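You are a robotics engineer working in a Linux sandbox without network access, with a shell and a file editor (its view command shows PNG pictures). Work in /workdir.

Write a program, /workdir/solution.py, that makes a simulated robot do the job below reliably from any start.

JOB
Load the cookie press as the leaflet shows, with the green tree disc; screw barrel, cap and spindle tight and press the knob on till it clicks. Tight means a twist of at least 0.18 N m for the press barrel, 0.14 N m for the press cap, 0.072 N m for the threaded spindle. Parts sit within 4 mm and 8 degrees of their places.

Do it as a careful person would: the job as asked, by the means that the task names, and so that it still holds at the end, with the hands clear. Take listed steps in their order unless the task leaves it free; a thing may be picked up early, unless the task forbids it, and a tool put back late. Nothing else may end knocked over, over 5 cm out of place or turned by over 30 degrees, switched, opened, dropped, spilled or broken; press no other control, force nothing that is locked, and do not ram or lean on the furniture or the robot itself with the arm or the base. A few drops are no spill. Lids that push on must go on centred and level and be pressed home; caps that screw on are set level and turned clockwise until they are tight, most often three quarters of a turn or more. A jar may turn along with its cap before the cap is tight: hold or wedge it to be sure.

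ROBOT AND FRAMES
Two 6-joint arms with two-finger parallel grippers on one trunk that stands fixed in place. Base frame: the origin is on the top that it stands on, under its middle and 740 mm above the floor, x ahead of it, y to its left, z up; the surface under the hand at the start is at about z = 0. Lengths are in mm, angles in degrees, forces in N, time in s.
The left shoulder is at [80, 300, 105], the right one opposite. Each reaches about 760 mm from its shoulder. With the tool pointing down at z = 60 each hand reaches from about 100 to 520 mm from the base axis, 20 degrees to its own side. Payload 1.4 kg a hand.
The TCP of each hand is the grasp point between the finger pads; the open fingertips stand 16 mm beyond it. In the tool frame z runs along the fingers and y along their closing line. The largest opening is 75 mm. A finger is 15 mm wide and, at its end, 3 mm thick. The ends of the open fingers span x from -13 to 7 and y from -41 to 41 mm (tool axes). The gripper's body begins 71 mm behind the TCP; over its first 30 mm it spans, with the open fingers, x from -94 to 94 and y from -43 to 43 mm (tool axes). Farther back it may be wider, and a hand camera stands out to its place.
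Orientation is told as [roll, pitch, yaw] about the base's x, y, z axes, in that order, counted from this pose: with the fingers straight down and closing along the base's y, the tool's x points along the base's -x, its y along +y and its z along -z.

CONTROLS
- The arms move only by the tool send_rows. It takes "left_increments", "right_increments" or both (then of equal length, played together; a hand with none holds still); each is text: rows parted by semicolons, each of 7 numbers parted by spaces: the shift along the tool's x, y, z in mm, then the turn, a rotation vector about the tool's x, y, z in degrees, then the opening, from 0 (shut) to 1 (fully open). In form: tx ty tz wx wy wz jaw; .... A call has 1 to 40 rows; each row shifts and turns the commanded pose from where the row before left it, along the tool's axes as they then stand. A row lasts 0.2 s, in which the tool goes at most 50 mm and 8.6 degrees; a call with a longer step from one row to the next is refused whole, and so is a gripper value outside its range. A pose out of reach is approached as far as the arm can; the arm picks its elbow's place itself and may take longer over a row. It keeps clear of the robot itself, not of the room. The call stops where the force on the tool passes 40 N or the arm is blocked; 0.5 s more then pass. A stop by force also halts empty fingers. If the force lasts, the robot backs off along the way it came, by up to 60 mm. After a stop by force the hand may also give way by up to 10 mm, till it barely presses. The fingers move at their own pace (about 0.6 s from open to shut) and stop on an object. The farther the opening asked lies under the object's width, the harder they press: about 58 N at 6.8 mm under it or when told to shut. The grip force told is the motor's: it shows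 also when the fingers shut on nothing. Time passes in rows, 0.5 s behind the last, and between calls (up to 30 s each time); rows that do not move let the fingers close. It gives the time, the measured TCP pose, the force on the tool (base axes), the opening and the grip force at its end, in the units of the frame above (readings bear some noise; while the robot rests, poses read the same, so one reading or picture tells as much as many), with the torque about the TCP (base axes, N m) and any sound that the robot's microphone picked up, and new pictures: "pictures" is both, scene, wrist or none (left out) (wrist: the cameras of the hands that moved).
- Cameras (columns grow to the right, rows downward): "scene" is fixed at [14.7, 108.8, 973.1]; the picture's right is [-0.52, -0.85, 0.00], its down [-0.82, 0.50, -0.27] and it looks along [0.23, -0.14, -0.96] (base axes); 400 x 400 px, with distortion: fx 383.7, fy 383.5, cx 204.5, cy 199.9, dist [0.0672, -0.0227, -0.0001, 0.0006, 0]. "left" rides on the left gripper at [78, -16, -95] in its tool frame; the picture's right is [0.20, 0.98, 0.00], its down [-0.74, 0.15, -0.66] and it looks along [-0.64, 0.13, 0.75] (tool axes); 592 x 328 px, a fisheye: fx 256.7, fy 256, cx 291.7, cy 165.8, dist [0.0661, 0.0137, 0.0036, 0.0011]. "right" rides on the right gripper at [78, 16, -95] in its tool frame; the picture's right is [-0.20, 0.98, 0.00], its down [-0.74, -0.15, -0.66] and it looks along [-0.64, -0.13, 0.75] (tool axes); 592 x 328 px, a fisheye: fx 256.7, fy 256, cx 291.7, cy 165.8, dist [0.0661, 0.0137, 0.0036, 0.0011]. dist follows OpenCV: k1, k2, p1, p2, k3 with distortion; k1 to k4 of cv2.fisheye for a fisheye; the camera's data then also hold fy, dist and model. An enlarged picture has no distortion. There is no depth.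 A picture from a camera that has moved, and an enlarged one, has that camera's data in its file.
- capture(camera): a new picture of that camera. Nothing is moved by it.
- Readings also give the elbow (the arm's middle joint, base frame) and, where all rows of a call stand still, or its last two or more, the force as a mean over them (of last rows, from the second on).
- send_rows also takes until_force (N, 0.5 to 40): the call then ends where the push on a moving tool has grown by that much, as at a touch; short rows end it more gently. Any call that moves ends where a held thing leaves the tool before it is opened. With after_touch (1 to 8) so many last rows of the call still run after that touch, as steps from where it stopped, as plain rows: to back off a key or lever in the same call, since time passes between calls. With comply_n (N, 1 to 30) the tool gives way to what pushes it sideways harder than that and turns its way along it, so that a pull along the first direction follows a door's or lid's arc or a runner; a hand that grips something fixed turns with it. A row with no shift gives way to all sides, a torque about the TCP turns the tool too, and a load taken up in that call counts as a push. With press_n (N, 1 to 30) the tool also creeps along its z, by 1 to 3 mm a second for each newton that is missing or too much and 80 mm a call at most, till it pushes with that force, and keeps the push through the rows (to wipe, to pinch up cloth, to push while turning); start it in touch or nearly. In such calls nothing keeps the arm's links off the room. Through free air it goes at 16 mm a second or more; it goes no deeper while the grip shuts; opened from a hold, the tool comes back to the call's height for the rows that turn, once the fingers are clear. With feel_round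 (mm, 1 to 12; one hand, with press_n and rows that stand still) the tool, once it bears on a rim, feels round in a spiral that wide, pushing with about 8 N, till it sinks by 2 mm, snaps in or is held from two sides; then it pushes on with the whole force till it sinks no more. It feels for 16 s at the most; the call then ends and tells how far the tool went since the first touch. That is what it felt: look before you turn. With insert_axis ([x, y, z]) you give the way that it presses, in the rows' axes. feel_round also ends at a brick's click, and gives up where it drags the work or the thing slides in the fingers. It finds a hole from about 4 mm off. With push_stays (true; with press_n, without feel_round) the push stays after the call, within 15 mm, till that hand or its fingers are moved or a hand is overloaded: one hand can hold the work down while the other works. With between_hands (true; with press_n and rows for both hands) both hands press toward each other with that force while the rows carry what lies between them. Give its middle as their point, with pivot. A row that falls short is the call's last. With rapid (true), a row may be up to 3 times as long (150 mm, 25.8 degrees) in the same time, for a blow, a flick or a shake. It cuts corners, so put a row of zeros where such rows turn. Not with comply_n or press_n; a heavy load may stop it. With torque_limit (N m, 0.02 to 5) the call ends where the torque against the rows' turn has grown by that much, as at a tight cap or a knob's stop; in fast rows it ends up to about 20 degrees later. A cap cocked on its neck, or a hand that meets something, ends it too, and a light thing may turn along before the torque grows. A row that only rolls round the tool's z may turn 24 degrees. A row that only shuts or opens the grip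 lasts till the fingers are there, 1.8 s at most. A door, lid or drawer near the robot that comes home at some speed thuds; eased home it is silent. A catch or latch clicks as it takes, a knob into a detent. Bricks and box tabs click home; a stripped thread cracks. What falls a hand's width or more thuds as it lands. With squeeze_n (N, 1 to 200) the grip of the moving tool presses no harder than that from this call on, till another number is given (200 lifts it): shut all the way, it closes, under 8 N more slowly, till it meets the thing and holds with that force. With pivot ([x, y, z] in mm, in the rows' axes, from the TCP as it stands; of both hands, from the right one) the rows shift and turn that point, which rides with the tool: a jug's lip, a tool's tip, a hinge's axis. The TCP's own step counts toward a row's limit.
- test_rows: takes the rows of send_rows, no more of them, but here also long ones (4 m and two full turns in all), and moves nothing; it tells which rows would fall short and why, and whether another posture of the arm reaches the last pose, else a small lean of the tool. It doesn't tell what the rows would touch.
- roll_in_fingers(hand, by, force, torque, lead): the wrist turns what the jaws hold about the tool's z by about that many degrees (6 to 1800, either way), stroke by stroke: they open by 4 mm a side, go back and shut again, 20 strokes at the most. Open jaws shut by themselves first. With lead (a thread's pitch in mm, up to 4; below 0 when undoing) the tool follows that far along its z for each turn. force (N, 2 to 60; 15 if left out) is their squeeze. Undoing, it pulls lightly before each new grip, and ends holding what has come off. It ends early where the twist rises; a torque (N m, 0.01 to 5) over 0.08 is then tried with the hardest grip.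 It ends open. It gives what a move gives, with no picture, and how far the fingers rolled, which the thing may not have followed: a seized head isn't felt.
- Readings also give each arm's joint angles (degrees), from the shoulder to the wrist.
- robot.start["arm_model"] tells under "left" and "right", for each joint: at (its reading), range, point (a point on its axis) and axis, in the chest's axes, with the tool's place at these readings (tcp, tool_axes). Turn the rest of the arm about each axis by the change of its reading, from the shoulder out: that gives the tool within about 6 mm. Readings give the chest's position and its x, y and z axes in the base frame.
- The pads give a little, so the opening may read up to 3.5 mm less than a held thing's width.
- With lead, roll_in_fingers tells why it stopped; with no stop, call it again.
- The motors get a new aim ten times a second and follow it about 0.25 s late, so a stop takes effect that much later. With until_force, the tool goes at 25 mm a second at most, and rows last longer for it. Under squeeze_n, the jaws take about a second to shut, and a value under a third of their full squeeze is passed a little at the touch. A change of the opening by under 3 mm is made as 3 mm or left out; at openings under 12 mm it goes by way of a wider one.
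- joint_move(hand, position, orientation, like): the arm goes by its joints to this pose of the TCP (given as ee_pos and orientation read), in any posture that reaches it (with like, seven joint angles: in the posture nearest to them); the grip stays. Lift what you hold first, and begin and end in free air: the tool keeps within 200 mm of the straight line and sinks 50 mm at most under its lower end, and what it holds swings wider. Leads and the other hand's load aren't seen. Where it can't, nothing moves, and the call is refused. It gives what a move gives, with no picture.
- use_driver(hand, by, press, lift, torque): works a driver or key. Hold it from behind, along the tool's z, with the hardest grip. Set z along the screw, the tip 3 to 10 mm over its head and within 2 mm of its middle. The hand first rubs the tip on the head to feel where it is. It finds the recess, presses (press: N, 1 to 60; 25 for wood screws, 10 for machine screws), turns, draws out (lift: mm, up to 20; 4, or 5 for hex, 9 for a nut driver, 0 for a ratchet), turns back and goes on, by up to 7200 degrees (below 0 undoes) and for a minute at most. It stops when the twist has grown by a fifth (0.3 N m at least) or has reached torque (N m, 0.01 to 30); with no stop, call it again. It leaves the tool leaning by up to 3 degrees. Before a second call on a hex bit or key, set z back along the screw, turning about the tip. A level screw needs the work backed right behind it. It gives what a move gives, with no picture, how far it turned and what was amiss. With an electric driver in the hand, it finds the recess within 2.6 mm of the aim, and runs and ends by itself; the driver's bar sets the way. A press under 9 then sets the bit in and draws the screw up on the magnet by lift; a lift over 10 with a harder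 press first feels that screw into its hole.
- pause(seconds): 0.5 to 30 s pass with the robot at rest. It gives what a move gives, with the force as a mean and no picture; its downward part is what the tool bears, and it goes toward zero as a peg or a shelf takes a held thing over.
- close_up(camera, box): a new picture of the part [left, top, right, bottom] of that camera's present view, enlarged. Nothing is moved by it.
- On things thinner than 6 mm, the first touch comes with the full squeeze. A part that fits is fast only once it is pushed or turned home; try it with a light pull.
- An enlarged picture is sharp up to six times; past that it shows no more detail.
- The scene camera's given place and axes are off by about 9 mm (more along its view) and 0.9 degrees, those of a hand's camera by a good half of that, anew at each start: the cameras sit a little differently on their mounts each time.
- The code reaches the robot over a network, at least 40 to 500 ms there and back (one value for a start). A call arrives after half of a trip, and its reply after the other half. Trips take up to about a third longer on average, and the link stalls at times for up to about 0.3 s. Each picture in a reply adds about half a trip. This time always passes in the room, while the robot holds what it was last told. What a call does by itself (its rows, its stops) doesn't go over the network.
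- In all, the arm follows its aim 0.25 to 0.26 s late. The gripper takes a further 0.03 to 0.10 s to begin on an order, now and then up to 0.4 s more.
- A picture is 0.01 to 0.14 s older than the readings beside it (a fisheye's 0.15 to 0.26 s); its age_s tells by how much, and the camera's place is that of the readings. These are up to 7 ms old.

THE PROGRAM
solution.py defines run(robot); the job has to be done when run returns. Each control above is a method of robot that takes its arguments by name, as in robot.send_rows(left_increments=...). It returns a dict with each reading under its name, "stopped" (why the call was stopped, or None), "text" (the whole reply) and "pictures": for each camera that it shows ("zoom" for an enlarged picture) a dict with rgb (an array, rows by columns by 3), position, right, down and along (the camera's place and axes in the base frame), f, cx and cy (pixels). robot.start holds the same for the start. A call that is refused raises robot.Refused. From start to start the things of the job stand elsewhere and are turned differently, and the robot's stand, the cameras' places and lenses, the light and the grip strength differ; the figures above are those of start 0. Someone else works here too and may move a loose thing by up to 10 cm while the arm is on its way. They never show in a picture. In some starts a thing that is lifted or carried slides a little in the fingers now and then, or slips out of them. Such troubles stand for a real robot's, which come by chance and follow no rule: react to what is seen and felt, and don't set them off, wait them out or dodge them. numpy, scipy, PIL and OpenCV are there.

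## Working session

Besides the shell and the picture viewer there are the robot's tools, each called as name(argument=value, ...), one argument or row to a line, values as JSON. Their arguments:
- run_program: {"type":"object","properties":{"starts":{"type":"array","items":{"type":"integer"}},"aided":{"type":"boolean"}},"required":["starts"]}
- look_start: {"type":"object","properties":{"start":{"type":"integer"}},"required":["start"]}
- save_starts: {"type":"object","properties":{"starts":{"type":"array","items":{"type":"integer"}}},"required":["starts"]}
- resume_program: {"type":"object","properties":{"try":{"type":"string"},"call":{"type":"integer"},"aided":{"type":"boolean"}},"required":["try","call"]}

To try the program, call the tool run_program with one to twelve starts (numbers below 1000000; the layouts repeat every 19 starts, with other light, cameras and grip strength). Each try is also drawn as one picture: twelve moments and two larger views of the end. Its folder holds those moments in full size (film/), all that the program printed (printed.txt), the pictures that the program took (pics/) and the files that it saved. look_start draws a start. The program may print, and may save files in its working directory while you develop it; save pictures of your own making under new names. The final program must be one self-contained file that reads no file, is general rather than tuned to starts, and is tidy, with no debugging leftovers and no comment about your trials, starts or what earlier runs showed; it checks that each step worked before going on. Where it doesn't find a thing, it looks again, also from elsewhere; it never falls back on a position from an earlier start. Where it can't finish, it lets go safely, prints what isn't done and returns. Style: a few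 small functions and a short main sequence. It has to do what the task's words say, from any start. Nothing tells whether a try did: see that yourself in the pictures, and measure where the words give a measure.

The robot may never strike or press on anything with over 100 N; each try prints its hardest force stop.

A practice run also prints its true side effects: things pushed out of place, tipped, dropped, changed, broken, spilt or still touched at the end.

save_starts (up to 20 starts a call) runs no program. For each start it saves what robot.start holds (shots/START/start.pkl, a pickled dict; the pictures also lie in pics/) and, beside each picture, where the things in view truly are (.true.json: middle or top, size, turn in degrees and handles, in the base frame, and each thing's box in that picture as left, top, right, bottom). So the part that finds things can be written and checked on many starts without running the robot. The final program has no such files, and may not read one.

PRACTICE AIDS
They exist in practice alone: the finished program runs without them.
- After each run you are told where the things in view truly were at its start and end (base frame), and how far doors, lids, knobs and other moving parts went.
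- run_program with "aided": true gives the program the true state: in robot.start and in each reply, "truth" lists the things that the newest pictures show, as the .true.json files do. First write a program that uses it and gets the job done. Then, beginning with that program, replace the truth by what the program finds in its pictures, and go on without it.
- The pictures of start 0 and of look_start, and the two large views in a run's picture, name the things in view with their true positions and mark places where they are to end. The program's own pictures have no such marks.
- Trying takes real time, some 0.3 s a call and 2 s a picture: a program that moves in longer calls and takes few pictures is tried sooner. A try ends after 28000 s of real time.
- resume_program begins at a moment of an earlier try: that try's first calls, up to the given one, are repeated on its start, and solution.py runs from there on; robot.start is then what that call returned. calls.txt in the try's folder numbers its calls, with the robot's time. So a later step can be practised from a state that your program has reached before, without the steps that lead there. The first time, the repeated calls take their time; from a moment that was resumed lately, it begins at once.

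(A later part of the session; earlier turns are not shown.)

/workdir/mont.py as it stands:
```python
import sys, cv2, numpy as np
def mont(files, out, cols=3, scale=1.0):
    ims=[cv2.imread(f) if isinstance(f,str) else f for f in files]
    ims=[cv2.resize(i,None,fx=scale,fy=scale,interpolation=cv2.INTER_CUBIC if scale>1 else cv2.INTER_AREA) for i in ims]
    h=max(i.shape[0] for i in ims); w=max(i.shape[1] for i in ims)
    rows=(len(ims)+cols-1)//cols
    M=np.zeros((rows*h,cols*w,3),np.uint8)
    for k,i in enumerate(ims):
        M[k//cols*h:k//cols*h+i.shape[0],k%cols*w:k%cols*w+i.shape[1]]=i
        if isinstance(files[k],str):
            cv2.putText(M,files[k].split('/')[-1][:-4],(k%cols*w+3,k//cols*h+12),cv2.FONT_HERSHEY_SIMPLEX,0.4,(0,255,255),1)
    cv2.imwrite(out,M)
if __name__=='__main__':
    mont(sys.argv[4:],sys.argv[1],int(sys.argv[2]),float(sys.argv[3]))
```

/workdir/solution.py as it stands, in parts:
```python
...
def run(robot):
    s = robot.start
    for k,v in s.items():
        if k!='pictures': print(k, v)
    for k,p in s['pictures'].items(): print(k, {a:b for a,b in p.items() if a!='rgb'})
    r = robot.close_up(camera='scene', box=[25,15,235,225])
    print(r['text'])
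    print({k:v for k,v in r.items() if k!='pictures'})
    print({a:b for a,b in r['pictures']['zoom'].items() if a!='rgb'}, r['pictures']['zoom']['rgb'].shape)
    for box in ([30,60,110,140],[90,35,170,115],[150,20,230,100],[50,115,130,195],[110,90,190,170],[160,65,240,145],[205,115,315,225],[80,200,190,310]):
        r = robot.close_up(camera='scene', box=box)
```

View /workdir/tmp/a.png

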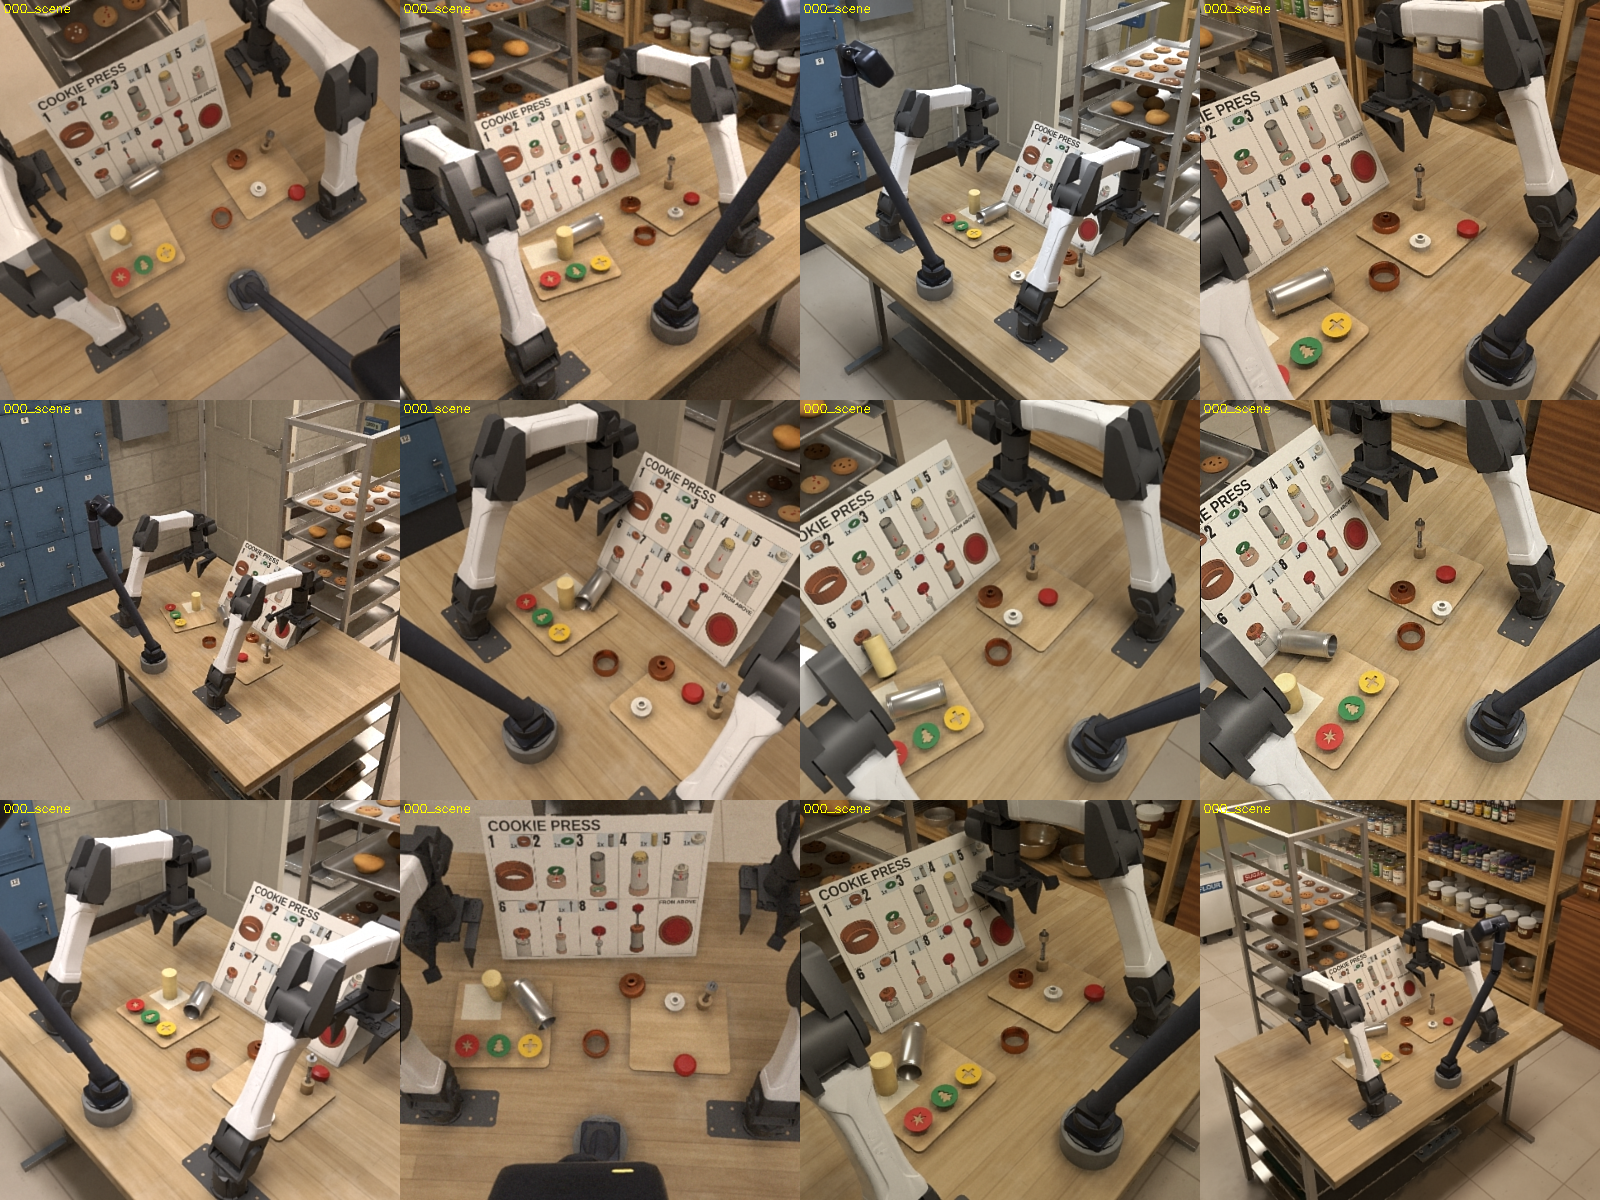

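View /workdir/tmp/b.png

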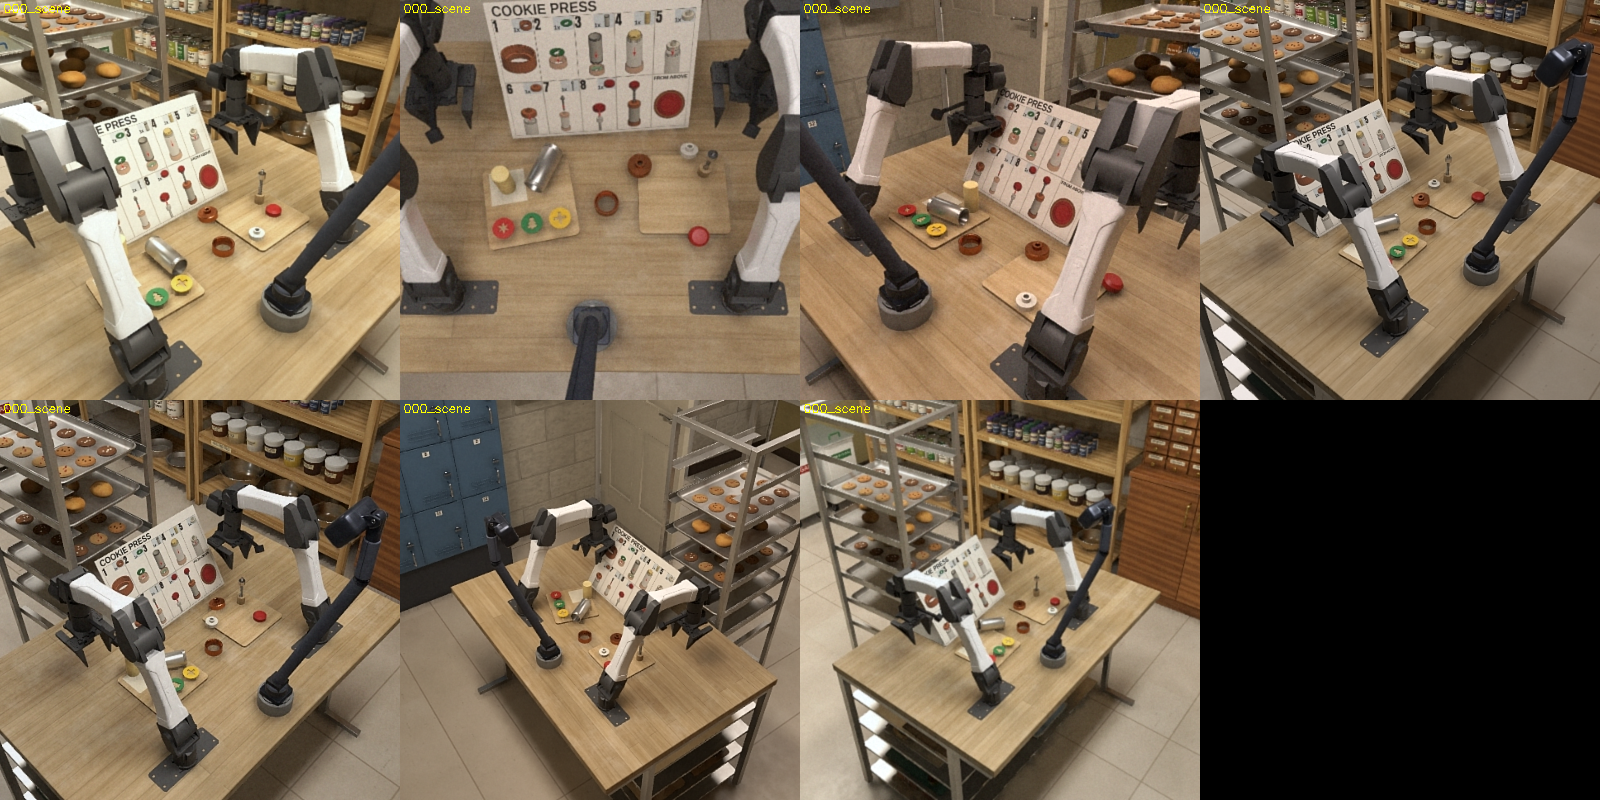

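```bash
cd /workdir; python3 - <<'EOF'
import json,pickle
for s in range(11,19):
    t=json.load(open(f'shots/{s}/pics/000_scene.true.json'))['things']
    st=pickle.load(open(f'shots/{s}/start.pkl','rb'))
    print('--',s, st['left_ee_pos'], st['right_ee_pos'], st['pictures']['scene']['position'], st['pictures']['scene']['f'])
    print('  '+'; '.join(f"{x['name'].replace('press ','').replace('chilled ','').replace('threaded ','')} {[int(v) for v in x['centre']]} y{int(x['yaw'])}"+(f" T{x['tilt']}" if x['tilt'] else '') for x in t if 'cookie' not in x['name'] and 'yaw' in x))
    print([x['name'] for x in t if 'yaw' not in x])
import collections
S=collections.defaultdict(set)
for s in range(19):
    for x in json.load(open(f'shots/{s}/pics/000_scene.true.json'))['things']:
        S[x['name']].add(tuple(x.get('size',())))
for k,v in S.items(): print(k,v)
for s in range(19):
    st=pickle.load(open(f'shots/{s}/start.pkl','rb'))
    for h in ('left','right'):
        p=st['pictures'][h]
        print(s,h,p['rgb'].shape,p['f'],p['cx'],p['cy'],p['dist'], end=' | ')
    print()
EOF
```

```text
-- 11 [399.6, 296.8, 129.1] [399.5, -296.5, 130.8] [-1004.   1142.9  1383.7] 539.8
  nose ring [231, 2, 11] y-69; tree disc [235, 160, 23] y-90; dough log [346, 193, 47] y10; piston [268, -185, 19] y37; barrel [398, 26, 24] y-23 T90; cap [362, -121, 21] y-22; spindle [340, -250, 62] y-90; knob [240, -250, 18] y-90; parts board [290, -200, 18] y-90; star disc [235, 222, 23] y-90; disc board [290, 160, 11] y-90; leaflet [545, -93, 133] y-85; cross disc [235, 98, 23] y-90
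['brown carton left top flap', 'brown carton left wall']
-- 12 [399.2, 296.0, 130.4] [399.4, -297.0, 130.8] [-266.4  468.4  662.8] 389.6
  nose ring [220, -37, 11] y-99; tree disc [192, 183, 23] y-95; dough log [338, 182, 47] y96; piston [194, -131, 19] y-23; barrel [272, 100, 32] y79 T90; cap [341, -96, 17] y-101 T10; spindle [290, -250, 62] y-90; knob [228, -238, 18] y-87; parts board [240, -200, 18] y-90; disc board [247, 178, 11] y-95; cross disc [186, 121, 23] y-95; leaflet [488, -16, 133] y-90
[]
-- 13 [399.2, 296.6, 130.5] [399.5, -297.1, 130.4] [-39.5 -34.3 916.9] 424.0
  nose ring [264, -28, 11] y-115; tree disc [215, 135, 23] y-79; dough log [305, 197, 47] y-79; piston [394, -219, 17] y165 T20; barrel [342, 114, 32] y93 T90; cap [354, -104, 21] y-103; spindle [340, -250, 62] y-90; knob [187, -227, 16] y-104 T18; parts board [290, -200, 18] y-90; disc board [269, 145, 11] y-79; star disc [204, 195, 23] y-79; cross disc [226, 74, 23] y-79; leaflet [540, -7, 133] y-86
[]
-- 14 [399.9, 296.6, 130.9] [399.3, -296.9, 130.9] [-271.1 -519.7  607.9] 400.4
  nose ring [214, 57, 11] y-101; tree disc [185, 210, 23] y-90; dough log [319, 171, 47] y-111; piston [168, -160, 19] y-23; barrel [249, 183, 32] y-86 T90; cap [302, -74, 21] y6; spindle [290, -200, 62] y-90; knob [333, -252, 17] y11 T19; leaflet [489, 98, 133] y-95; disc board [240, 210, 11] y-90; star disc [185, 272, 23] y-90; parts board [240, -150, 18] y-90; cross disc [185, 148, 23] y-90
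[]
-- 15 [399.1, 296.6, 118.8] [399.6, -297.0, 131.1] [-553.2  978.4 1090.4] 539.8
  nose ring [236, -54, 11] y-83; tree disc [224, 101, 23] y-88; dough log [366, 132, 47] y79; piston [355, -244, 19] y95; barrel [335, 46, 31] y154 T90; cap [333, -145, 20] y-91 T16; spindle [340, -300, 62] y-90; knob [198, -280, 18] y71; parts board [290, -250, 18] y-90; disc board [279, 103, 11] y-88; leaflet [548, -20, 133] y-93; cross disc [226, 39, 23] y-88; brown carton [285, 380, -193] y-90
['brown carton left top flap', 'brown carton left wall', 'brown carton left bottom flap']
-- 16 [399.0, 296.4, 134.9] [397.2, -296.4, 131.9] [-506.   820.8 1251.7] 539.8
  nose ring [263, -30, 11] y-75; tree disc [235, 160, 23] y-90; dough log [369, 206, 47] y-113; piston [340, -105, 19] y-162; barrel [312, 117, 32] y146 T90; cap [389, -182, 20] y104 T17; spindle [340, -250, 62] y-90; knob [243, -232, 18] y8; parts board [290, -200, 18] y-90; star disc [235, 222, 23] y-90; disc board [290, 160, 11] y-90; leaflet [541, -76, 133] y-89; cross disc [235, 98, 23] y-90
[]
-- 17 [397.1, 296.8, 148.3] [399.0, -297.2, 130.2] [ -676.9 -1279.1  1578.4] 539.8
  nose ring [178, 18, 11] y-71; tree disc [193, 235, 23] y-108; dough log [326, 219, 47] y-175; piston [190, -100, 19] y-90; barrel [242, 142, 32] y116 T90; cap [277, -69, 21] y81; spindle [290, -200, 62] y-90; knob [165, -171, 18] y96; leaflet [485, 99, 133] y-89; star disc [212, 294, 23] y-108; disc board [245, 218, 11] y-108; parts board [240, -150, 18] y-90; cross disc [174, 176, 23] y-108
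[]
-- 18 [399.2, 296.7, 115.6] [399.6, -296.4, 130.8] [-805.3 1316.3 1441. ] 539.8
  nose ring [200, -79, 11] y-67; tree disc [184, 101, 23] y-87; dough log [315, 141, 47] y-4; piston [162, -238, 19] y-19; barrel [305, -1, 30] y-160 T98; cap [300, -187, 21] y-166; spindle [290, -300, 62] y-90; knob [190, -300, 18] y-90; parts board [240, -250, 18] y-90; star disc [181, 163, 23] y-87; disc board [239, 103, 11] y-87; leaflet [489, -8, 133] y-86; cross disc [187, 39, 23] y-87
['brown carton left top flap', 'brown carton left wall', 'brown carton left bottom flap']
press nose ring {(56.0, 56.0, 22.0)}
tree disc {(47.0, 47.0, 2.0)}
chilled dough log {(39.0, 38.0, 79.0)}
piston {(41.0, 41.0, 23.0)}
press barrel {(47.0, 47.0, 105.0)}
press cap {(56.0, 56.0, 26.0)}
threaded spindle {(22.0, 22.0, 108.0)}
press knob {(44.0, 44.0, 21.0)}
parts board {(200.0, 190.0, 36.0)}
disc board {(200.0, 190.0, 22.0)}
star disc {(47.0, 47.0, 2.0)}
cross disc {(47.0, 47.0, 2.0)}
leaflet {(420.0, 193.0, 265.0)}
chip cookie {(64.0, 61.0, 12.0)}
chocolate cookie {(64.0, 61.0, 12.0)}
brown carton left top flap {()}
brown carton left wall {()}
brown carton {(210.0, 101.0, 4.0)}
brown carton left bottom flap {()}
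0 left (328, 592, 3) 256.7 291.7 165.8 [0.0661 0.0137 0.0036 0.0011] | 0 right (328, 592, 3) 256.7 291.7 165.8 [0.0661 0.0137 0.0036 0.0011] | 
1 left (328, 592, 3) 256.7 291.7 165.8 [0.0661 0.0137 0.0036 0.0011] | 1 right (328, 592, 3) 256.7 291.7 165.8 [0.0661 0.0137 0.0036 0.0011] | 
2 left (328, 592, 3) 256.7 291.7 165.8 [0.0661 0.0137 0.0036 0.0011] | 2 right (328, 592, 3) 256.7 291.7 165.8 [0.0661 0.0137 0.0036 0.0011] | 
3 left (328, 592, 3) 256.7 291.7 165.8 [0.0661 0.0137 0.0036 0.0011] | 3 right (328, 592, 3) 256.7 291.7 165.8 [0.0661 0.0137 0.0036 0.0011] | 
4 left (328, 592, 3) 256.7 291.7 165.8 [0.0661 0.0137 0.0036 0.0011] | 4 right (328, 592, 3) 256.7 291.7 165.8 [0.0661 0.0137 0.0036 0.0011] | 
5 left (328, 592, 3) 256.7 291.7 165.8 [0.0661 0.0137 0.0036 0.0011] | 5 right (328, 592, 3) 256.7 291.7 165.8 [0.0661 0.0137 0.0036 0.0011] | 
6 left (328, 592, 3) 256.7 291.7 165.8 [0.0661 0.0137 0.0036 0.0011] | 6 right (328, 592, 3) 256.7 291.7 165.8 [0.0661 0.0137 0.0036 0.0011] | 
7 left (328, 592, 3) 256.7 291.7 165.8 [0.0661 0.0137 0.0036 0.0011] | 7 right (328, 592, 3) 256.7 291.7 165.8 [0.0661 0.0137 0.0036 0.0011] | 
8 left (328, 592, 3) 256.7 291.7 165.8 [0.0661 0.0137 0.0036 0.0011] | 8 right (328, 592, 3) 256.7 291.7 165.8 [0.0661 0.0137 0.0036 0.0011] | 
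9 left (328, 592, 3) 256.7 291.7 165.8 [0.0661 0.0137 0.0036 0.0011] | 9 right (328, 592, 3) 256.7 291.7 165.8 [0.0661 0.0137 0.0036 0.0011] | 
10 left (328, 592, 3) 256.7 291.7 165.8 [0.0661 0.0137 0.0036 0.0011] | 10 right (328, 592, 3) 256.7 291.7 165.8 [0.0661 0.0137 0.0036 0.0011] | 
11 left (328, 592, 3) 256.7 291.7 165.8 [0.0661 0.0137 0.0036 0.0011] | 11 right (328, 592, 3) 256.7 291.7 165.8 [0.0661 0.0137 0.0036 0.0011] | 
12 left (328, 592, 3) 256.7 291.7 165.8 [0.0661 0.0137 0.0036 0.0011] | 12 right (328, 592, 3) 256.7 291.7 165.8 [0.0661 0.0137 0.0036 0.0011] | 
13 left (328, 592, 3) 256.7 291.7 165.8 [0.0661 0.0137 0.0036 0.0011] | 13 right (328, 592, 3) 256.7 291.7 165.8 [0.0661 0.0137 0.0036 0.0011] | 
14 left (328, 592, 3) 256.7 291.7 165.8 [0.0661 0.0137 0.0036 0.0011] | 14 right (328, 592, 3) 256.7 291.7 165.8 [0.0661 0.0137 0.0036 0.0011] | 
15 left (328, 592, 3) 256.7 291.7 165.8 [0.0661 0.0137 0.0036 0.0011] | 15 right (328, 592, 3) 256.7 291.7 165.8 [0.0661 0.0137 0.0036 0.0011] | 
16 left (328, 592, 3) 256.7 291.7 165.8 [0.0661 0.0137 0.0036 0.0011] | 16 right (328, 592, 3) 256.7 291.7 165.8 [0.0661 0.0137 0.0036 0.0011] | 
17 left (328, 592, 3) 256.7 291.7 165.8 [0.0661 0.0137 0.0036 0.0011] | 17 right (328, 592, 3) 256.7 291.7 165.8 [0.0661 0.0137 0.0036 0.0011] | 
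18 left (328, 592, 3) 256.7 291.7 165.8 [0.0661 0.0137 0.0036 0.0011] | 18 right (328, 592, 3) 256.7 291.7 165.8 [0.0661 0.0137 0.0036 0.0011] | 
```

```bash
cd /workdir
cat > kin.py <<'EOF'
import numpy as np, pickle
from scipy.spatial.transform import Rotation as Rot
IDX=[0,1,3,4,5,6]
R0=np.diag([-1.,1.,-1.])
def rotv(v): return Rot.from_rotvec(v,degrees=True).as_matrix()
def rpy2R(o): return Rot.from_euler('xyz',o,degrees=True).as_matrix()@R0
def R2rpy(R): return Rot.from_matrix(R@R0.T).as_euler('xyz',degrees=True)
class Kin:
    def __init__(s,m,chest):
        s.at=np.array(m['at'])[IDX]; s.rng=np.array(m['range'])[IDX]
        s.pt=np.array(m['point'])[IDX]+chest; a=np.array(m['axis'])[IDX]; s.ax=a/np.linalg.norm(a,axis=1)[:,None]
        s.tcp=np.array(m['tcp'])+chest; s.R=Rot.from_matrix(np.array(m['tool_axes']).T).as_matrix()
    def fk(s,q,full=False):
        R=np.eye(3); t=np.zeros(3); P=[];A=[]
        for i in range(6):
            P.append(R@s.pt[i]+t); A.append(R@s.ax[i])
            Ri=rotv(s.ax[i]*(q[i]-s.at[i]))
            t=t+R@(s.pt[i]-Ri@s.pt[i]); R=R@Ri
        p=R@s.tcp+t
        if full: return p,R@s.R,np.array(P),np.array(A)
        return p,R@s.R
    def ik(s,p,R,q0,it=60):
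        q=np.array(q0,float)
        for _ in range(it):
            pp,RR,P,A=s.fk(q,True)
            e=np.r_[p-pp,200*Rot.from_matrix(R@RR.T).as_rotvec()]
            if np.linalg.norm(e)<0.05: break
            J=np.c_[np.cross(A,pp-P),200*A].T
            dq=np.degrees(np.linalg.solve(J.T@J+100*np.eye(6),J.T@e))
            q=q+dq*min(1,20/np.abs(dq).max())
        return q,np.linalg.norm(e), np.min(np.minimum(q-s.rng[:,0],s.rng[:,1]-q))
def load(start=0):
    st=pickle.load(open(f'/workdir/shots/{start}/start.pkl','rb'))
    return {h:Kin(st['arm_model'][h],np.array(st['chest position'])) for h in ('left','right')},st
EOF
python3 - <<'EOF'
from kin import *
np.set_printoptions(precision=1,suppress=True,linewidth=200)
K,st=load(0)
print(K['left'].R, rpy2R(st['left_orientation']))
for h in K:
    p,R,P,A=K[h].fk([0,0,90,90,90,0],True); print(h,p,'\n',R,'\n',P,'\n',A)
k=K['right']
# max z for tilt outward, tool radial
for tilt in (0,5,10,15,20,30,45,60,90):
    row=[]
    for r in (150,200,250,300,350,400,450):
        R=rotv([0,-tilt,0])@R0
        zs=[]
        for z in range(0,400,10):
            q,e,m=k.ik(np.array([60+r,-300,z]),R,k.at)
            if e<1 and m>0: zs.append(z)
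        row.append(f'{min(zs)}-{max(zs)}' if zs else '-')
    print(tilt,row)
EOF
```

```text
[[-1. -0.  0.]
 [-0.  1. -0.]
 [-0. -0. -1.]] [[-1. -0.  0.]
 [-0.  1. -0.]
 [-0. -0. -1.]]
left [281.  300.1 188.8] 
 [[-1. -0.  0.]
 [-0.  1.  0.]
 [-0.  0. -1.]] 
 [[ 59.9 300.1  64.2]
 [ 79.9 300.1 105.1]
 [ 79.9 300.1 369.1]
 [324.9 300.1 429.1]
 [364.4 300.  355.2]
 [324.9 300.1 319.8]] 
 [[ 0.  0. -1.]
 [ 0.  1.  0.]
 [ 0.  1. -0.]
 [ 0.  1. -0.]
 [ 1. -0.  0.]
 [-0.  0.  1.]]
right [ 280.9 -299.9  188.8] 
 [[-1. -0.  0.]
 [-0.  1. -0.]
 [-0. -0. -1.]] 
 [[  59.9 -299.9   64.2]
 [  79.9 -299.9  105.1]
 [  79.8 -299.9  369.1]
 [ 324.9 -299.8  429.2]
 [ 364.4 -299.9  355.1]
 [ 324.9 -299.9  319.9]] 
 [[ 0.  0.  1.]
 [-0.  1.  0.]
 [-0.  1. -0.]
 [-0.  1. -0.]
 [-1. -0. -0.]
 [ 0. -0. -1.]]
0 ['0-160', '0-170', '0-170', '0-160', '0-140', '0-110', '0-50']
5 ['0-180', '0-190', '0-190', '0-190', '0-170', '0-140', '0-90']
10 ['0-190', '0-210', '0-210', '0-210', '0-190', '0-170', '0-120']
15 ['0-210', '0-230', '0-230', '0-230', '0-220', '0-200', '0-160']
20 ['0-220', '0-250', '0-250', '0-250', '0-250', '0-220', '0-190']
30 ['0-260', '0-290', '0-300', '0-300', '0-300', '0-280', '0-250']
45 ['0-330', '0-360', '0-370', '0-370', '0-370', '0-350', '0-330']
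60 ['100-390', '40-390', '20-390', '0-390', '0-390', '0-390', '0-390']
90 ['280-390', '220-390', '150-390', '140-390', '90-390', '80-390', '60-390']
```

```bash
cd /workdir; cat > solution.py <<'EOF'
import os, sys, pickle, time
import numpy as np
from scipy.spatial.transform import Rotation as Rot
R0=np.diag([-1.,1.,-1.])
def rotv(v): return Rot.from_rotvec(v,degrees=True).as_matrix()
def rpy2R(o): return Rot.from_euler('xyz',o,degrees=True).as_matrix()@R0
LOG=[]
class Arm:
    def __init__(s,robot,h):
        s.r=robot; s.h=h; s.upd(robot.start); s.pc=s.p.copy(); s.Rc=s.R.copy(); s.jaw=1
    def upd(s,r):
        s.p=np.array(r[s.h+'_ee_pos']); s.R=rpy2R(r[s.h+'_orientation']); s.last=r
    def go(s,p,R,jaw=None,v=30,w=7,hold=0,**kw):
        if jaw is not None: s.jaw=jaw
        p=np.array(p,float)
        rv=Rot.from_matrix(s.Rc.T@R).as_rotvec(degrees=True)
        n=int(max(1,np.ceil(np.linalg.norm(p-s.pc)/v),np.ceil(np.linalg.norm(rv)/w)))
        rows=[];Rr=s.Rc
        for i in range(n):
            rows.append(np.r_[Rr.T@(p-s.pc)/n,rv/n,s.jaw]); Rr=Rr@rotv(rv/n)
        rows+=[np.r_[np.zeros(6),s.jaw]]*hold
        r=s.r.send_rows(**{s.h+'_increments':';'.join(' '.join(f'{x:.3f}' for x in w) for w in rows)},**kw)
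        s.pc=p;s.Rc=R;s.upd(r)
        print(s.h,'cmd',p,'err',(s.p-p).round(1),Rot.from_matrix(s.R@R.T).as_rotvec(degrees=True).round(1),'F',r[s.h+'_force'],r[s.h+'_moment'],r[s.h+'_joint angles'],r['stopped'],r['clock'])
        LOG.append(r)
        return r
def run(robot):
    print(os.getcwd(), os.listdir('.'), os.path.exists('/workdir/kin.py'))
    L=Arm(robot,'left');Rr=Arm(robot,'right')
    r=Rr.go(Rr.pc,Rr.Rc,hold=1); print(r['text'])
    Rr.go(Rr.pc,Rr.Rc,hold=1)
    Rr.go(Rr.pc,Rr.Rc,hold=1)
    Rr.go([330,-300,170],R0)
    Rr.go(Rr.pc,Rr.Rc,hold=1)
    Rr.go(Rr.pc+[0,0,-2],Rr.Rc)
    Rr.go(Rr.pc+[0,0,-2],Rr.Rc)
    Rr.go(Rr.pc+[0,2,0],Rr.Rc)
    Rr.go(Rr.pc+[0,2,0],Rr.Rc)
    Rr.go(Rr.pc+[0,2,0],Rr.Rc)
    Rr.go(Rr.pc+[2,0,0],Rr.Rc)
    Rr.go(Rr.pc+[2,0,0],Rr.Rc)
    Rr.go(Rr.pc+[2,0,0],Rr.Rc)
    Rr.go([250,-200,160],rotv([0,0,30])@R0,hold=2,pictures='wrist')
    Rr.go([200,-120,120],rotv([0,0,50])@R0,hold=2,pictures='wrist')
    Rr.go([200,-60,70],rotv([0,0,60])@R0,hold=2,pictures='wrist')
    r=robot.close_up(camera='right',box=[200,0,400,200]); print(r['text'],{a:b for a,b in r['pictures']['zoom'].items() if a!='rgb'}, r['pictures']['zoom']['rgb'].shape);LOG.append(r)
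    r=robot.close_up(camera='right',box=[100,0,500,328]); print(r['text'],{a:b for a,b in r['pictures']['zoom'].items() if a!='rgb'}, r['pictures']['zoom']['rgb'].shape);LOG.append(r)
    Rr.go([200,-60,70],rotv([0,0,60])@R0,jaw=0.5,hold=4,pictures='wrist')
    Rr.go([200,-60,70],rotv([0,0,60])@R0,jaw=0.0,hold=4,pictures='wrist')
    Rr.go([250,-200,160],rotv([0,0,30])@R0,jaw=1,hold=2,pictures='wrist')
    L.go([330,300,170],R0)
    L.go([280,170,165],rotv([0,0,-30])@R0,hold=2,pictures='wrist')
    L.go([340,100,140],rotv([0,0,-30])@R0,hold=2,pictures='wrist')
    L.go([190,185,100],rotv([0,0,-30])@R0,hold=2,pictures='both')
    pickle.dump(LOG,open('log.pkl','wb'))
EOF
```

```text
(no output)
```

run_program(
  starts=[0],
  aided=true,
)

```text
start 0: the program ran to its end; ended at 38 s after 25 calls; force stops 0; side effects: none; picture: runs/003_start0/film.png
truly, at the start (base frame, mm): press nose ring middle [188.0, -46.0, 11.0], turned -93.0 degrees; tree disc middle [187.0, 185.0, 23.0], turned -93.0 degrees; chilled dough log middle [274.0, 195.0, 47.0], turned -150.0 degrees; piston middle [202.0, -168.0, 19.0], turned 47.0 degrees; press barrel middle [382.0, 75.0, 24.0], turned 2.0 degrees; press cap middle [303.0, -167.0, 21.0], turned 50.0 degrees; threaded spindle middle [290.0, -250.0, 62.0], turned -90.0 degrees; press knob middle [141.0, -249.0, 18.0], turned -30.0 degrees; parts board middle [240.0, -200.0, 18.0], turned -90.0 degrees; disc board middle [242.0, 182.0, 11.0], turned -93.0 degrees; star disc middle [190.0, 247.0, 23.0], turned -93.0 degrees; cross disc middle [183.0, 123.0, 23.0], turned -93.0 degrees; leaflet middle [498.0, -2.0, 133.0], turned -91.0 degrees; chip cookie middle [807.0, -150.0, 119.0], turned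 -83.0 degrees
truly, at the end (base frame, mm): press nose ring middle [188.0, -46.0, 11.0], turned -93.0 degrees; tree disc middle [187.0, 185.0, 23.0], turned -93.0 degrees; chilled dough log middle [274.0, 195.0, 47.0], turned -150.0 degrees; piston middle [202.0, -168.0, 19.0], turned 47.0 degrees; press barrel middle [382.0, 75.0, 24.0], turned 2.0 degrees; press cap middle [303.0, -167.0, 21.0], turned 50.0 degrees; threaded spindle middle [290.0, -250.0, 62.0], turned -90.0 degrees; press knob middle [141.0, -249.0, 18.0], turned -30.0 degrees; cross disc middle [183.0, 123.0, 23.0], turned -93.0 degrees; star disc middle [190.0, 247.0, 23.0], turned -93.0 degrees; disc board middle [242.0, 182.0, 11.0], turned -93.0 degrees; parts board middle [240.0, -200.0, 18.0], turned -90.0 degrees; leaflet middle [498.0, -2.0, 133.0], turned -91.0 degrees
9, 0.0, 84.5, 85.7, 89.6, 0.7] None 12.3
right cmd [ 334. -294.  166.] err [-1.4  0.5  0.5] [ 0.4 -0.2  0.3] F [-6.7, 0.0, -3.6] [0.04, -0.01, 0.06] [1.0, 10.3, 0.0, 83.8, 85.7, 89.6, 0.7] None 13.4
right cmd [ 336. -294.  166.] err [-0.5  0.2  0.6] [ 0.4 -0.3  0.3] F [-6.4, 0.1, -4.0] [0.05, 0.01, 0.04] [1.0, 10.9, 0.0, 83.1, 85.7, 89.6, 0.7] None 14.4
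right cmd [ 250. -200.  160.] err [-1.3  1.1 -1.1] [ 0.1  0.8 -0.2] F [4.6, 3.0, 2.2] [0.04, 0.06, 0.0] [28.2, -2.1, 0.0, 99.1, 83.7, 89.6, -1.6] None 16.6
right cmd [ 200. -120.  120.] err [-2.8  0.7  0.8] [0.3 0.4 0.6] F [0.0, -0.5, 1.5] [-0.02, 0.08, 0.08] [52.2, -0.3, 0.0, 105.8, 74.5, 89.5, 1.5] None 18.8
right cmd [200. -60.  70.] err [-3.   0.8 -0.3] [-0.1  0.4 -0.6] F [0.0, -0.3, 0.1] [-0.01, 0.07, -0.03] [60.1, 12.2, 0.0, 103.8, 64.3, 89.7, 0.7] None 20.8
2.51 times; it has an f, cx and cy of its own {'position': array([ 144.1, -117.8,  165.3]), 'right': array([-0.7395,  0.673 ,  0.005 ]), 'down': array([0.5127, 0.5585, 0.6521]), 'along': array([ 0.4361,  0.4849, -0.7581]), 'f': 644.6, 'cx': 268.8, 'cy': 498.1, 'age_s': 0.209} (592, 592, 3)
1.08 times; it has an f, cx and cy of its own {'position': array([ 144.1, -117.8,  165.3]), 'right': array([-0.7396,  0.673 ,  0.005 ]), 'down': array([0.5126, 0.5585, 0.6521]), 'along': array([ 0.4361,  0.4849, -0.7581]), 'f': 278.2, 'cx': 278.5, 'cy': 299.3, 'age_s': 0.212} (592, 592, 3)
right cmd [200. -60.  70.] err [-2.8  0.7 -0.6] [-0.   0.4 -0.7] F [2.7, 3.2, 1.0] [0.0, 0.05, -0.09] [60.0, 12.1, 0.0, 103.9, 64.1, 89.7, 0.7] None 23.9
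right cmd [200. -60.  70.] err [-2.6  1.  -0.6] [-0.1  0.3 -0.6] F [-2.6, -3.9, -1.8] [0.04, 0.05, -0.06] [60.1, 12.2, 0.0, 103.8, 64.2, 89.7, 0.7] None 26.0
right cmd [ 250. -200.  160.] err [-0.7  0.8 -1.6] [-0.  -0.1 -0.6] F [0.5, 1.3, -3.7] [0.02, -0.07, -0.07] [28.4, -2.7, 0.0, 99.6, 83.0, 90.1, -1.1] None 28.6
left cmd [330. 300. 170.] err [ 3.6 -1.1 -1. ] [-0.4 -0.4  0.4] F [5.4, 0.4, 2.1] [-0.03, -0.06, 0.03] [0.0, 10.5, 0.0, 83.0, 86.1, 89.6, 0.4] None 30.2
left cmd [280. 170. 165.] err [-3.2  0.1 -1. ] [ 0.   0.4 -0.3] F [-3.4, 2.3, -1.4] [-0.01, 0.07, -0.08] [30.8, 6.3, 0.0, 89.2, 85.0, 89.8, 0.4] None 32.4
left cmd [340. 100. 140.] err [-2.  -1.1  0. ] [-0.2  0.  -0.3] F [-6.3, 4.8, -3.4] [-0.08, 0.01, -0.02] [35.2, 26.4, 0.0, 68.6, 84.9, 89.8, 4.9] None 34.5
left cmd [190. 185. 100.] err [-1.   0.7  2.1] [ 0.2  0.5 -0.3] F [3.7, -0.7, 2.6] [-0.01, 0.05, -0.03] [39.1, -11.7, 0.0, 120.4, 71.8, 89.8, 8.8] None 37.1
```

```bash
cd /workdir; ls runs; D=$(ls -d runs/* | tail -1); cat $D/printed.txt; ls $D $D/pics
```

```text
002_start0
003_start0
/workdir/runs/003_start0 ['.link', 'solution.py', 'printed.txt', 'pics'] True
right cmd [ 399.4 -296.6  130.7] err [0.  0.2 0.1] [-0.  -0.1 -0. ] F [-0.2, 0.8, -0.3] [0.02, -0.03, -0.02] [0.3, 24.9, 0.0, 72.8, 82.0, 89.5, 0.8] None 1.1
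clock: 1.1
left_ee_pos: [399.8, 296.6, 130.0]
left_orientation: [-0.5, -0.5, 0.3]
left_force: [0.5, -0.1, 0.4]
left_mean force: [-0.12, -0.36, 0.24]
left_moment: [0.0, -0.04, 0.01]
left_grip_width: 75.0
left_finger_force: 0.0
left_joint angles: [0.3, 24.8, 0.0, 73.1, 81.6, 89.5, 0.6]
left_elbow: [191.0, 298.9, 344.9]
right_ee_pos: [399.4, -296.4, 130.8]
right_orientation: [0.5, -0.4, -0.5]
right_force: [-0.2, 0.8, -0.3]
right_mean force: [-0.52, 0.1, -0.24]
right_moment: [0.02, -0.03, -0.02]
right_grip_width: 75.0
right_finger_force: 0.0
right_joint angles: [0.3, 24.9, 0.0, 72.8, 82.0, 89.5, 0.8]
right_elbow: [190.9, -299.1, 345.0]
right joints allow a turn about the tool's z of: [120.0, -120.0]
chest position: [-0.1, 0.1, 105.1]
chest axes: [[1.0, 0.0, 0.0], [0.0, 1.0, 0.0], [0.0, 0.0, 1.0]]
right cmd [ 399.4 -296.6  130.7] err [0.  0.2 0.1] [-0.  -0.1 -0. ] F [-0.4, -0.6, 0.0] [0.01, 0.02, 0.0] [0.3, 24.9, 0.0, 72.8, 82.0, 89.5, 0.8] None 2.3
right cmd [ 399.4 -296.6  130.7] err [0.  0.2 0.1] [-0.  -0.1 -0. ] F [-1.2, -0.2, -0.1] [-0.02, -0.01, 0.03] [0.3, 24.9, 0.0, 72.8, 82.0, 89.5, 0.8] None 3.5
right cmd [ 330. -300.  170.] err [ 1.9  2.1 -0.8] [ 0.4 -0.5 -0.6] F [5.3, 0.3, 2.1] [0.05, -0.09, -0.06] [0.1, 9.9, 0.0, 83.6, 86.0, 89.6, 0.7] None 4.9
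right cmd [ 330. -300.  170.] err [ 0.5  2.  -0.6] [ 0.4 -0.3 -0.6] F [6.1, 0.8, 3.7] [0.03, -0.02, -0.07] [0.1, 9.8, 0.0, 83.7, 86.2, 89.6, 0.7] None 6.1
right cmd [ 330. -300.  168.] err [-1.   1.2 -0.2] [ 0.4  0.1 -0.6] F [7.2, 1.4, 3.1] [0.04, 0.05, -0.02] [0.0, 9.8, 0.0, 84.2, 86.1, 89.6, 0.5] None 7.1
right cmd [ 330. -300.  166.] err [-1.1  1.4  0.8] [ 0.4  0.2 -0.5] F [6.5, 0.2, 2.4] [0.07, 0.08, -0.06] [0.0, 9.8, 0.0, 84.5, 86.0, 89.6, 0.5] None 8.2
right cmd [ 330. -298.  166.] err [-1.3  0.9 -0.3] [ 0.4  0.2 -0.3] F [6.9, -0.9, 3.5] [0.05, 0.04, -0.02] [0.3, 9.8, 0.0, 84.7, 85.7, 89.6, 0.5] None 9.2
right cmd [ 330. -296.  166.] err [-1.4  0.4 -0.5] [ 0.4  0.2 -0. ] F [6.7, -1.0, 3.1] [0.09, 0.04, 0.03] [0.6, 9.7, 0.0, 84.8, 85.6, 89.6, 0.6] None 10.2
right cmd [ 330. -294.  166.] err [-1.3  0.6 -0.6] [0.4 0.2 0.4] F [0.2, -0.9, -1.9] [0.08, 0.01, 0.08] [1.0, 9.8, 0.0, 84.8, 85.7, 89.6, 0.7] None 11.3
right cmd [ 332. -294.  166.] err [-1.9  0.4 -0.1] [0.4 0.  0.3] F [-5.5, -0.1, -3.0] [0.05, -0.02, 0.06] [1.0, 9.9, 0.0, 84.5, 85.7, 89.6, 0.7] None 12.3
right cmd [ 334. -294.  166.] err [-1.4  0.5  0.5] [ 0.4 -0.2  0.3] F [-6.7, 0.0, -3.6] [0.04, -0.01, 0.06] [1.0, 10.3, 0.0, 83.8, 85.7, 89.6, 0.7] None 13.4
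right cmd [ 336. -294.  166.] err [-0.5  0.2  0.6] [ 0.4 -0.3  0.3] F [-6.4, 0.1, -4.0] [0.05, 0.01, 0.04] [1.0, 10.9, 0.0, 83.1, 85.7, 89.6, 0.7] None 14.4
right cmd [ 250. -200.  160.] err [-1.3  1.1 -1.1] [ 0.1  0.8 -0.2] F [4.6, 3.0, 2.2] [0.04, 0.06, 0.0] [28.2, -2.1, 0.0, 99.1, 83.7, 89.6, -1.6] None 16.6
right cmd [ 200. -120.  120.] err [-2.8  0.7  0.8] [0.3 0.4 0.6] F [0.0, -0.5, 1.5] [-0.02, 0.08, 0.08] [52.2, -0.3, 0.0, 105.8, 74.5, 89.5, 1.5] None 18.8
right cmd [200. -60.  70.] err [-3.   0.8 -0.3] [-0.1  0.4 -0.6] F [0.0, -0.3, 0.1] [-0.01, 0.07, -0.03] [60.1, 12.2, 0.0, 103.8, 64.3, 89.7, 0.7] None 20.8
2.51 times; it has an f, cx and cy of its own {'position': array([ 144.1, -117.8,  165.3]), 'right': array([-0.7395,  0.673 ,  0.005 ]), 'down': array([0.5127, 0.5585, 0.6521]), 'along': array([ 0.4361,  0.4849, -0.7581]), 'f': 644.6, 'cx': 268.8, 'cy': 498.1, 'age_s': 0.209} (592, 592, 3)
1.08 times; it has an f, cx and cy of its own {'position': array([ 144.1, -117.8,  165.3]), 'right': array([-0.7396,  0.673 ,  0.005 ]), 'down': array([0.5126, 0.5585, 0.6521]), 'along': array([ 0.4361,  0.4849, -0.7581]), 'f': 278.2, 'cx': 278.5, 'cy': 299.3, 'age_s': 0.212} (592, 592, 3)
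right cmd [200. -60.  70.] err [-2.8  0.7 -0.6] [-0.   0.4 -0.7] F [2.7, 3.2, 1.0] [0.0, 0.05, -0.09] [60.0, 12.1, 0.0, 103.9, 64.1, 89.7, 0.7] None 23.9
right cmd [200. -60.  70.] err [-2.6  1.  -0.6] [-0.1  0.3 -0.6] F [-2.6, -3.9, -1.8] [0.04, 0.05, -0.06] [60.1, 12.2, 0.0, 103.8, 64.2, 89.7, 0.7] None 26.0
right cmd [ 250. -200.  160.] err [-0.7  0.8 -1.6] [-0.  -0.1 -0.6] F [0.5, 1.3, -3.7] [0.02, -0.07, -0.07] [28.4, -2.7, 0.0, 99.6, 83.0, 90.1, -1.1] None 28.6
left cmd [330. 300. 170.] err [ 3.6 -1.1 -1. ] [-0.4 -0.4  0.4] F [5.4, 0.4, 2.1] [-0.03, -0.06, 0.03] [0.0, 10.5, 0.0, 83.0, 86.1, 89.6, 0.4] None 30.2
left cmd [280. 170. 165.] err [-3.2  0.1 -1. ] [ 0.   0.4 -0.3] F [-3.4, 2.3, -1.4] [-0.01, 0.07, -0.08] [30.8, 6.3, 0.0, 89.2, 85.0, 89.8, 0.4] None 32.4
left cmd [340. 100. 140.] err [-2.  -1.1  0. ] [-0.2  0.  -0.3] F [-6.3, 4.8, -3.4] [-0.08, 0.01, -0.02] [35.2, 26.4, 0.0, 68.6, 84.9, 89.8, 4.9] None 34.5
left cmd [190. 185. 100.] err [-1.   0.7  2.1] [ 0.2  0.5 -0.3] F [3.7, -0.7, 2.6] [-0.01, 0.05, -0.03] [39.1, -11.7, 0.0, 120.4, 71.8, 89.8, 8.8] None 37.1
runs/003_start0:
calls.txt
film
film.png
log.pkl
pics
printed.txt
solution.py

runs/003_start0/pics:
000_left.json
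000_left.png
000_right.json
000_right.png
000_scene.json
000_scene.png
016_right.json
016_right.png
018_right.json
018_right.png
019_right.json
019_right.png
020_zoom.json
020_zoom.png
021_zoom.json
021_zoom.png
023_right.json
023_right.png
024_right.json
024_right.png
025_right.json
025_right.png
028_left.json
028_left.png
029_left.json
029_left.png
031_left.json
031_left.png
031_scene.json
031_scene.png
```

```bash
cd /workdir; P=runs/003_start0/pics; python3 mont.py tmp/a.png 3 1.0 $P/01[689]_right.png $P/02[345]_right.png $P/02[89]_left.png $P/031_left.png; python3 mont.py tmp/b.png 3 1.0 $P/02[01]_zoom.png $P/031_scene.png
```

```text
(no output)
```

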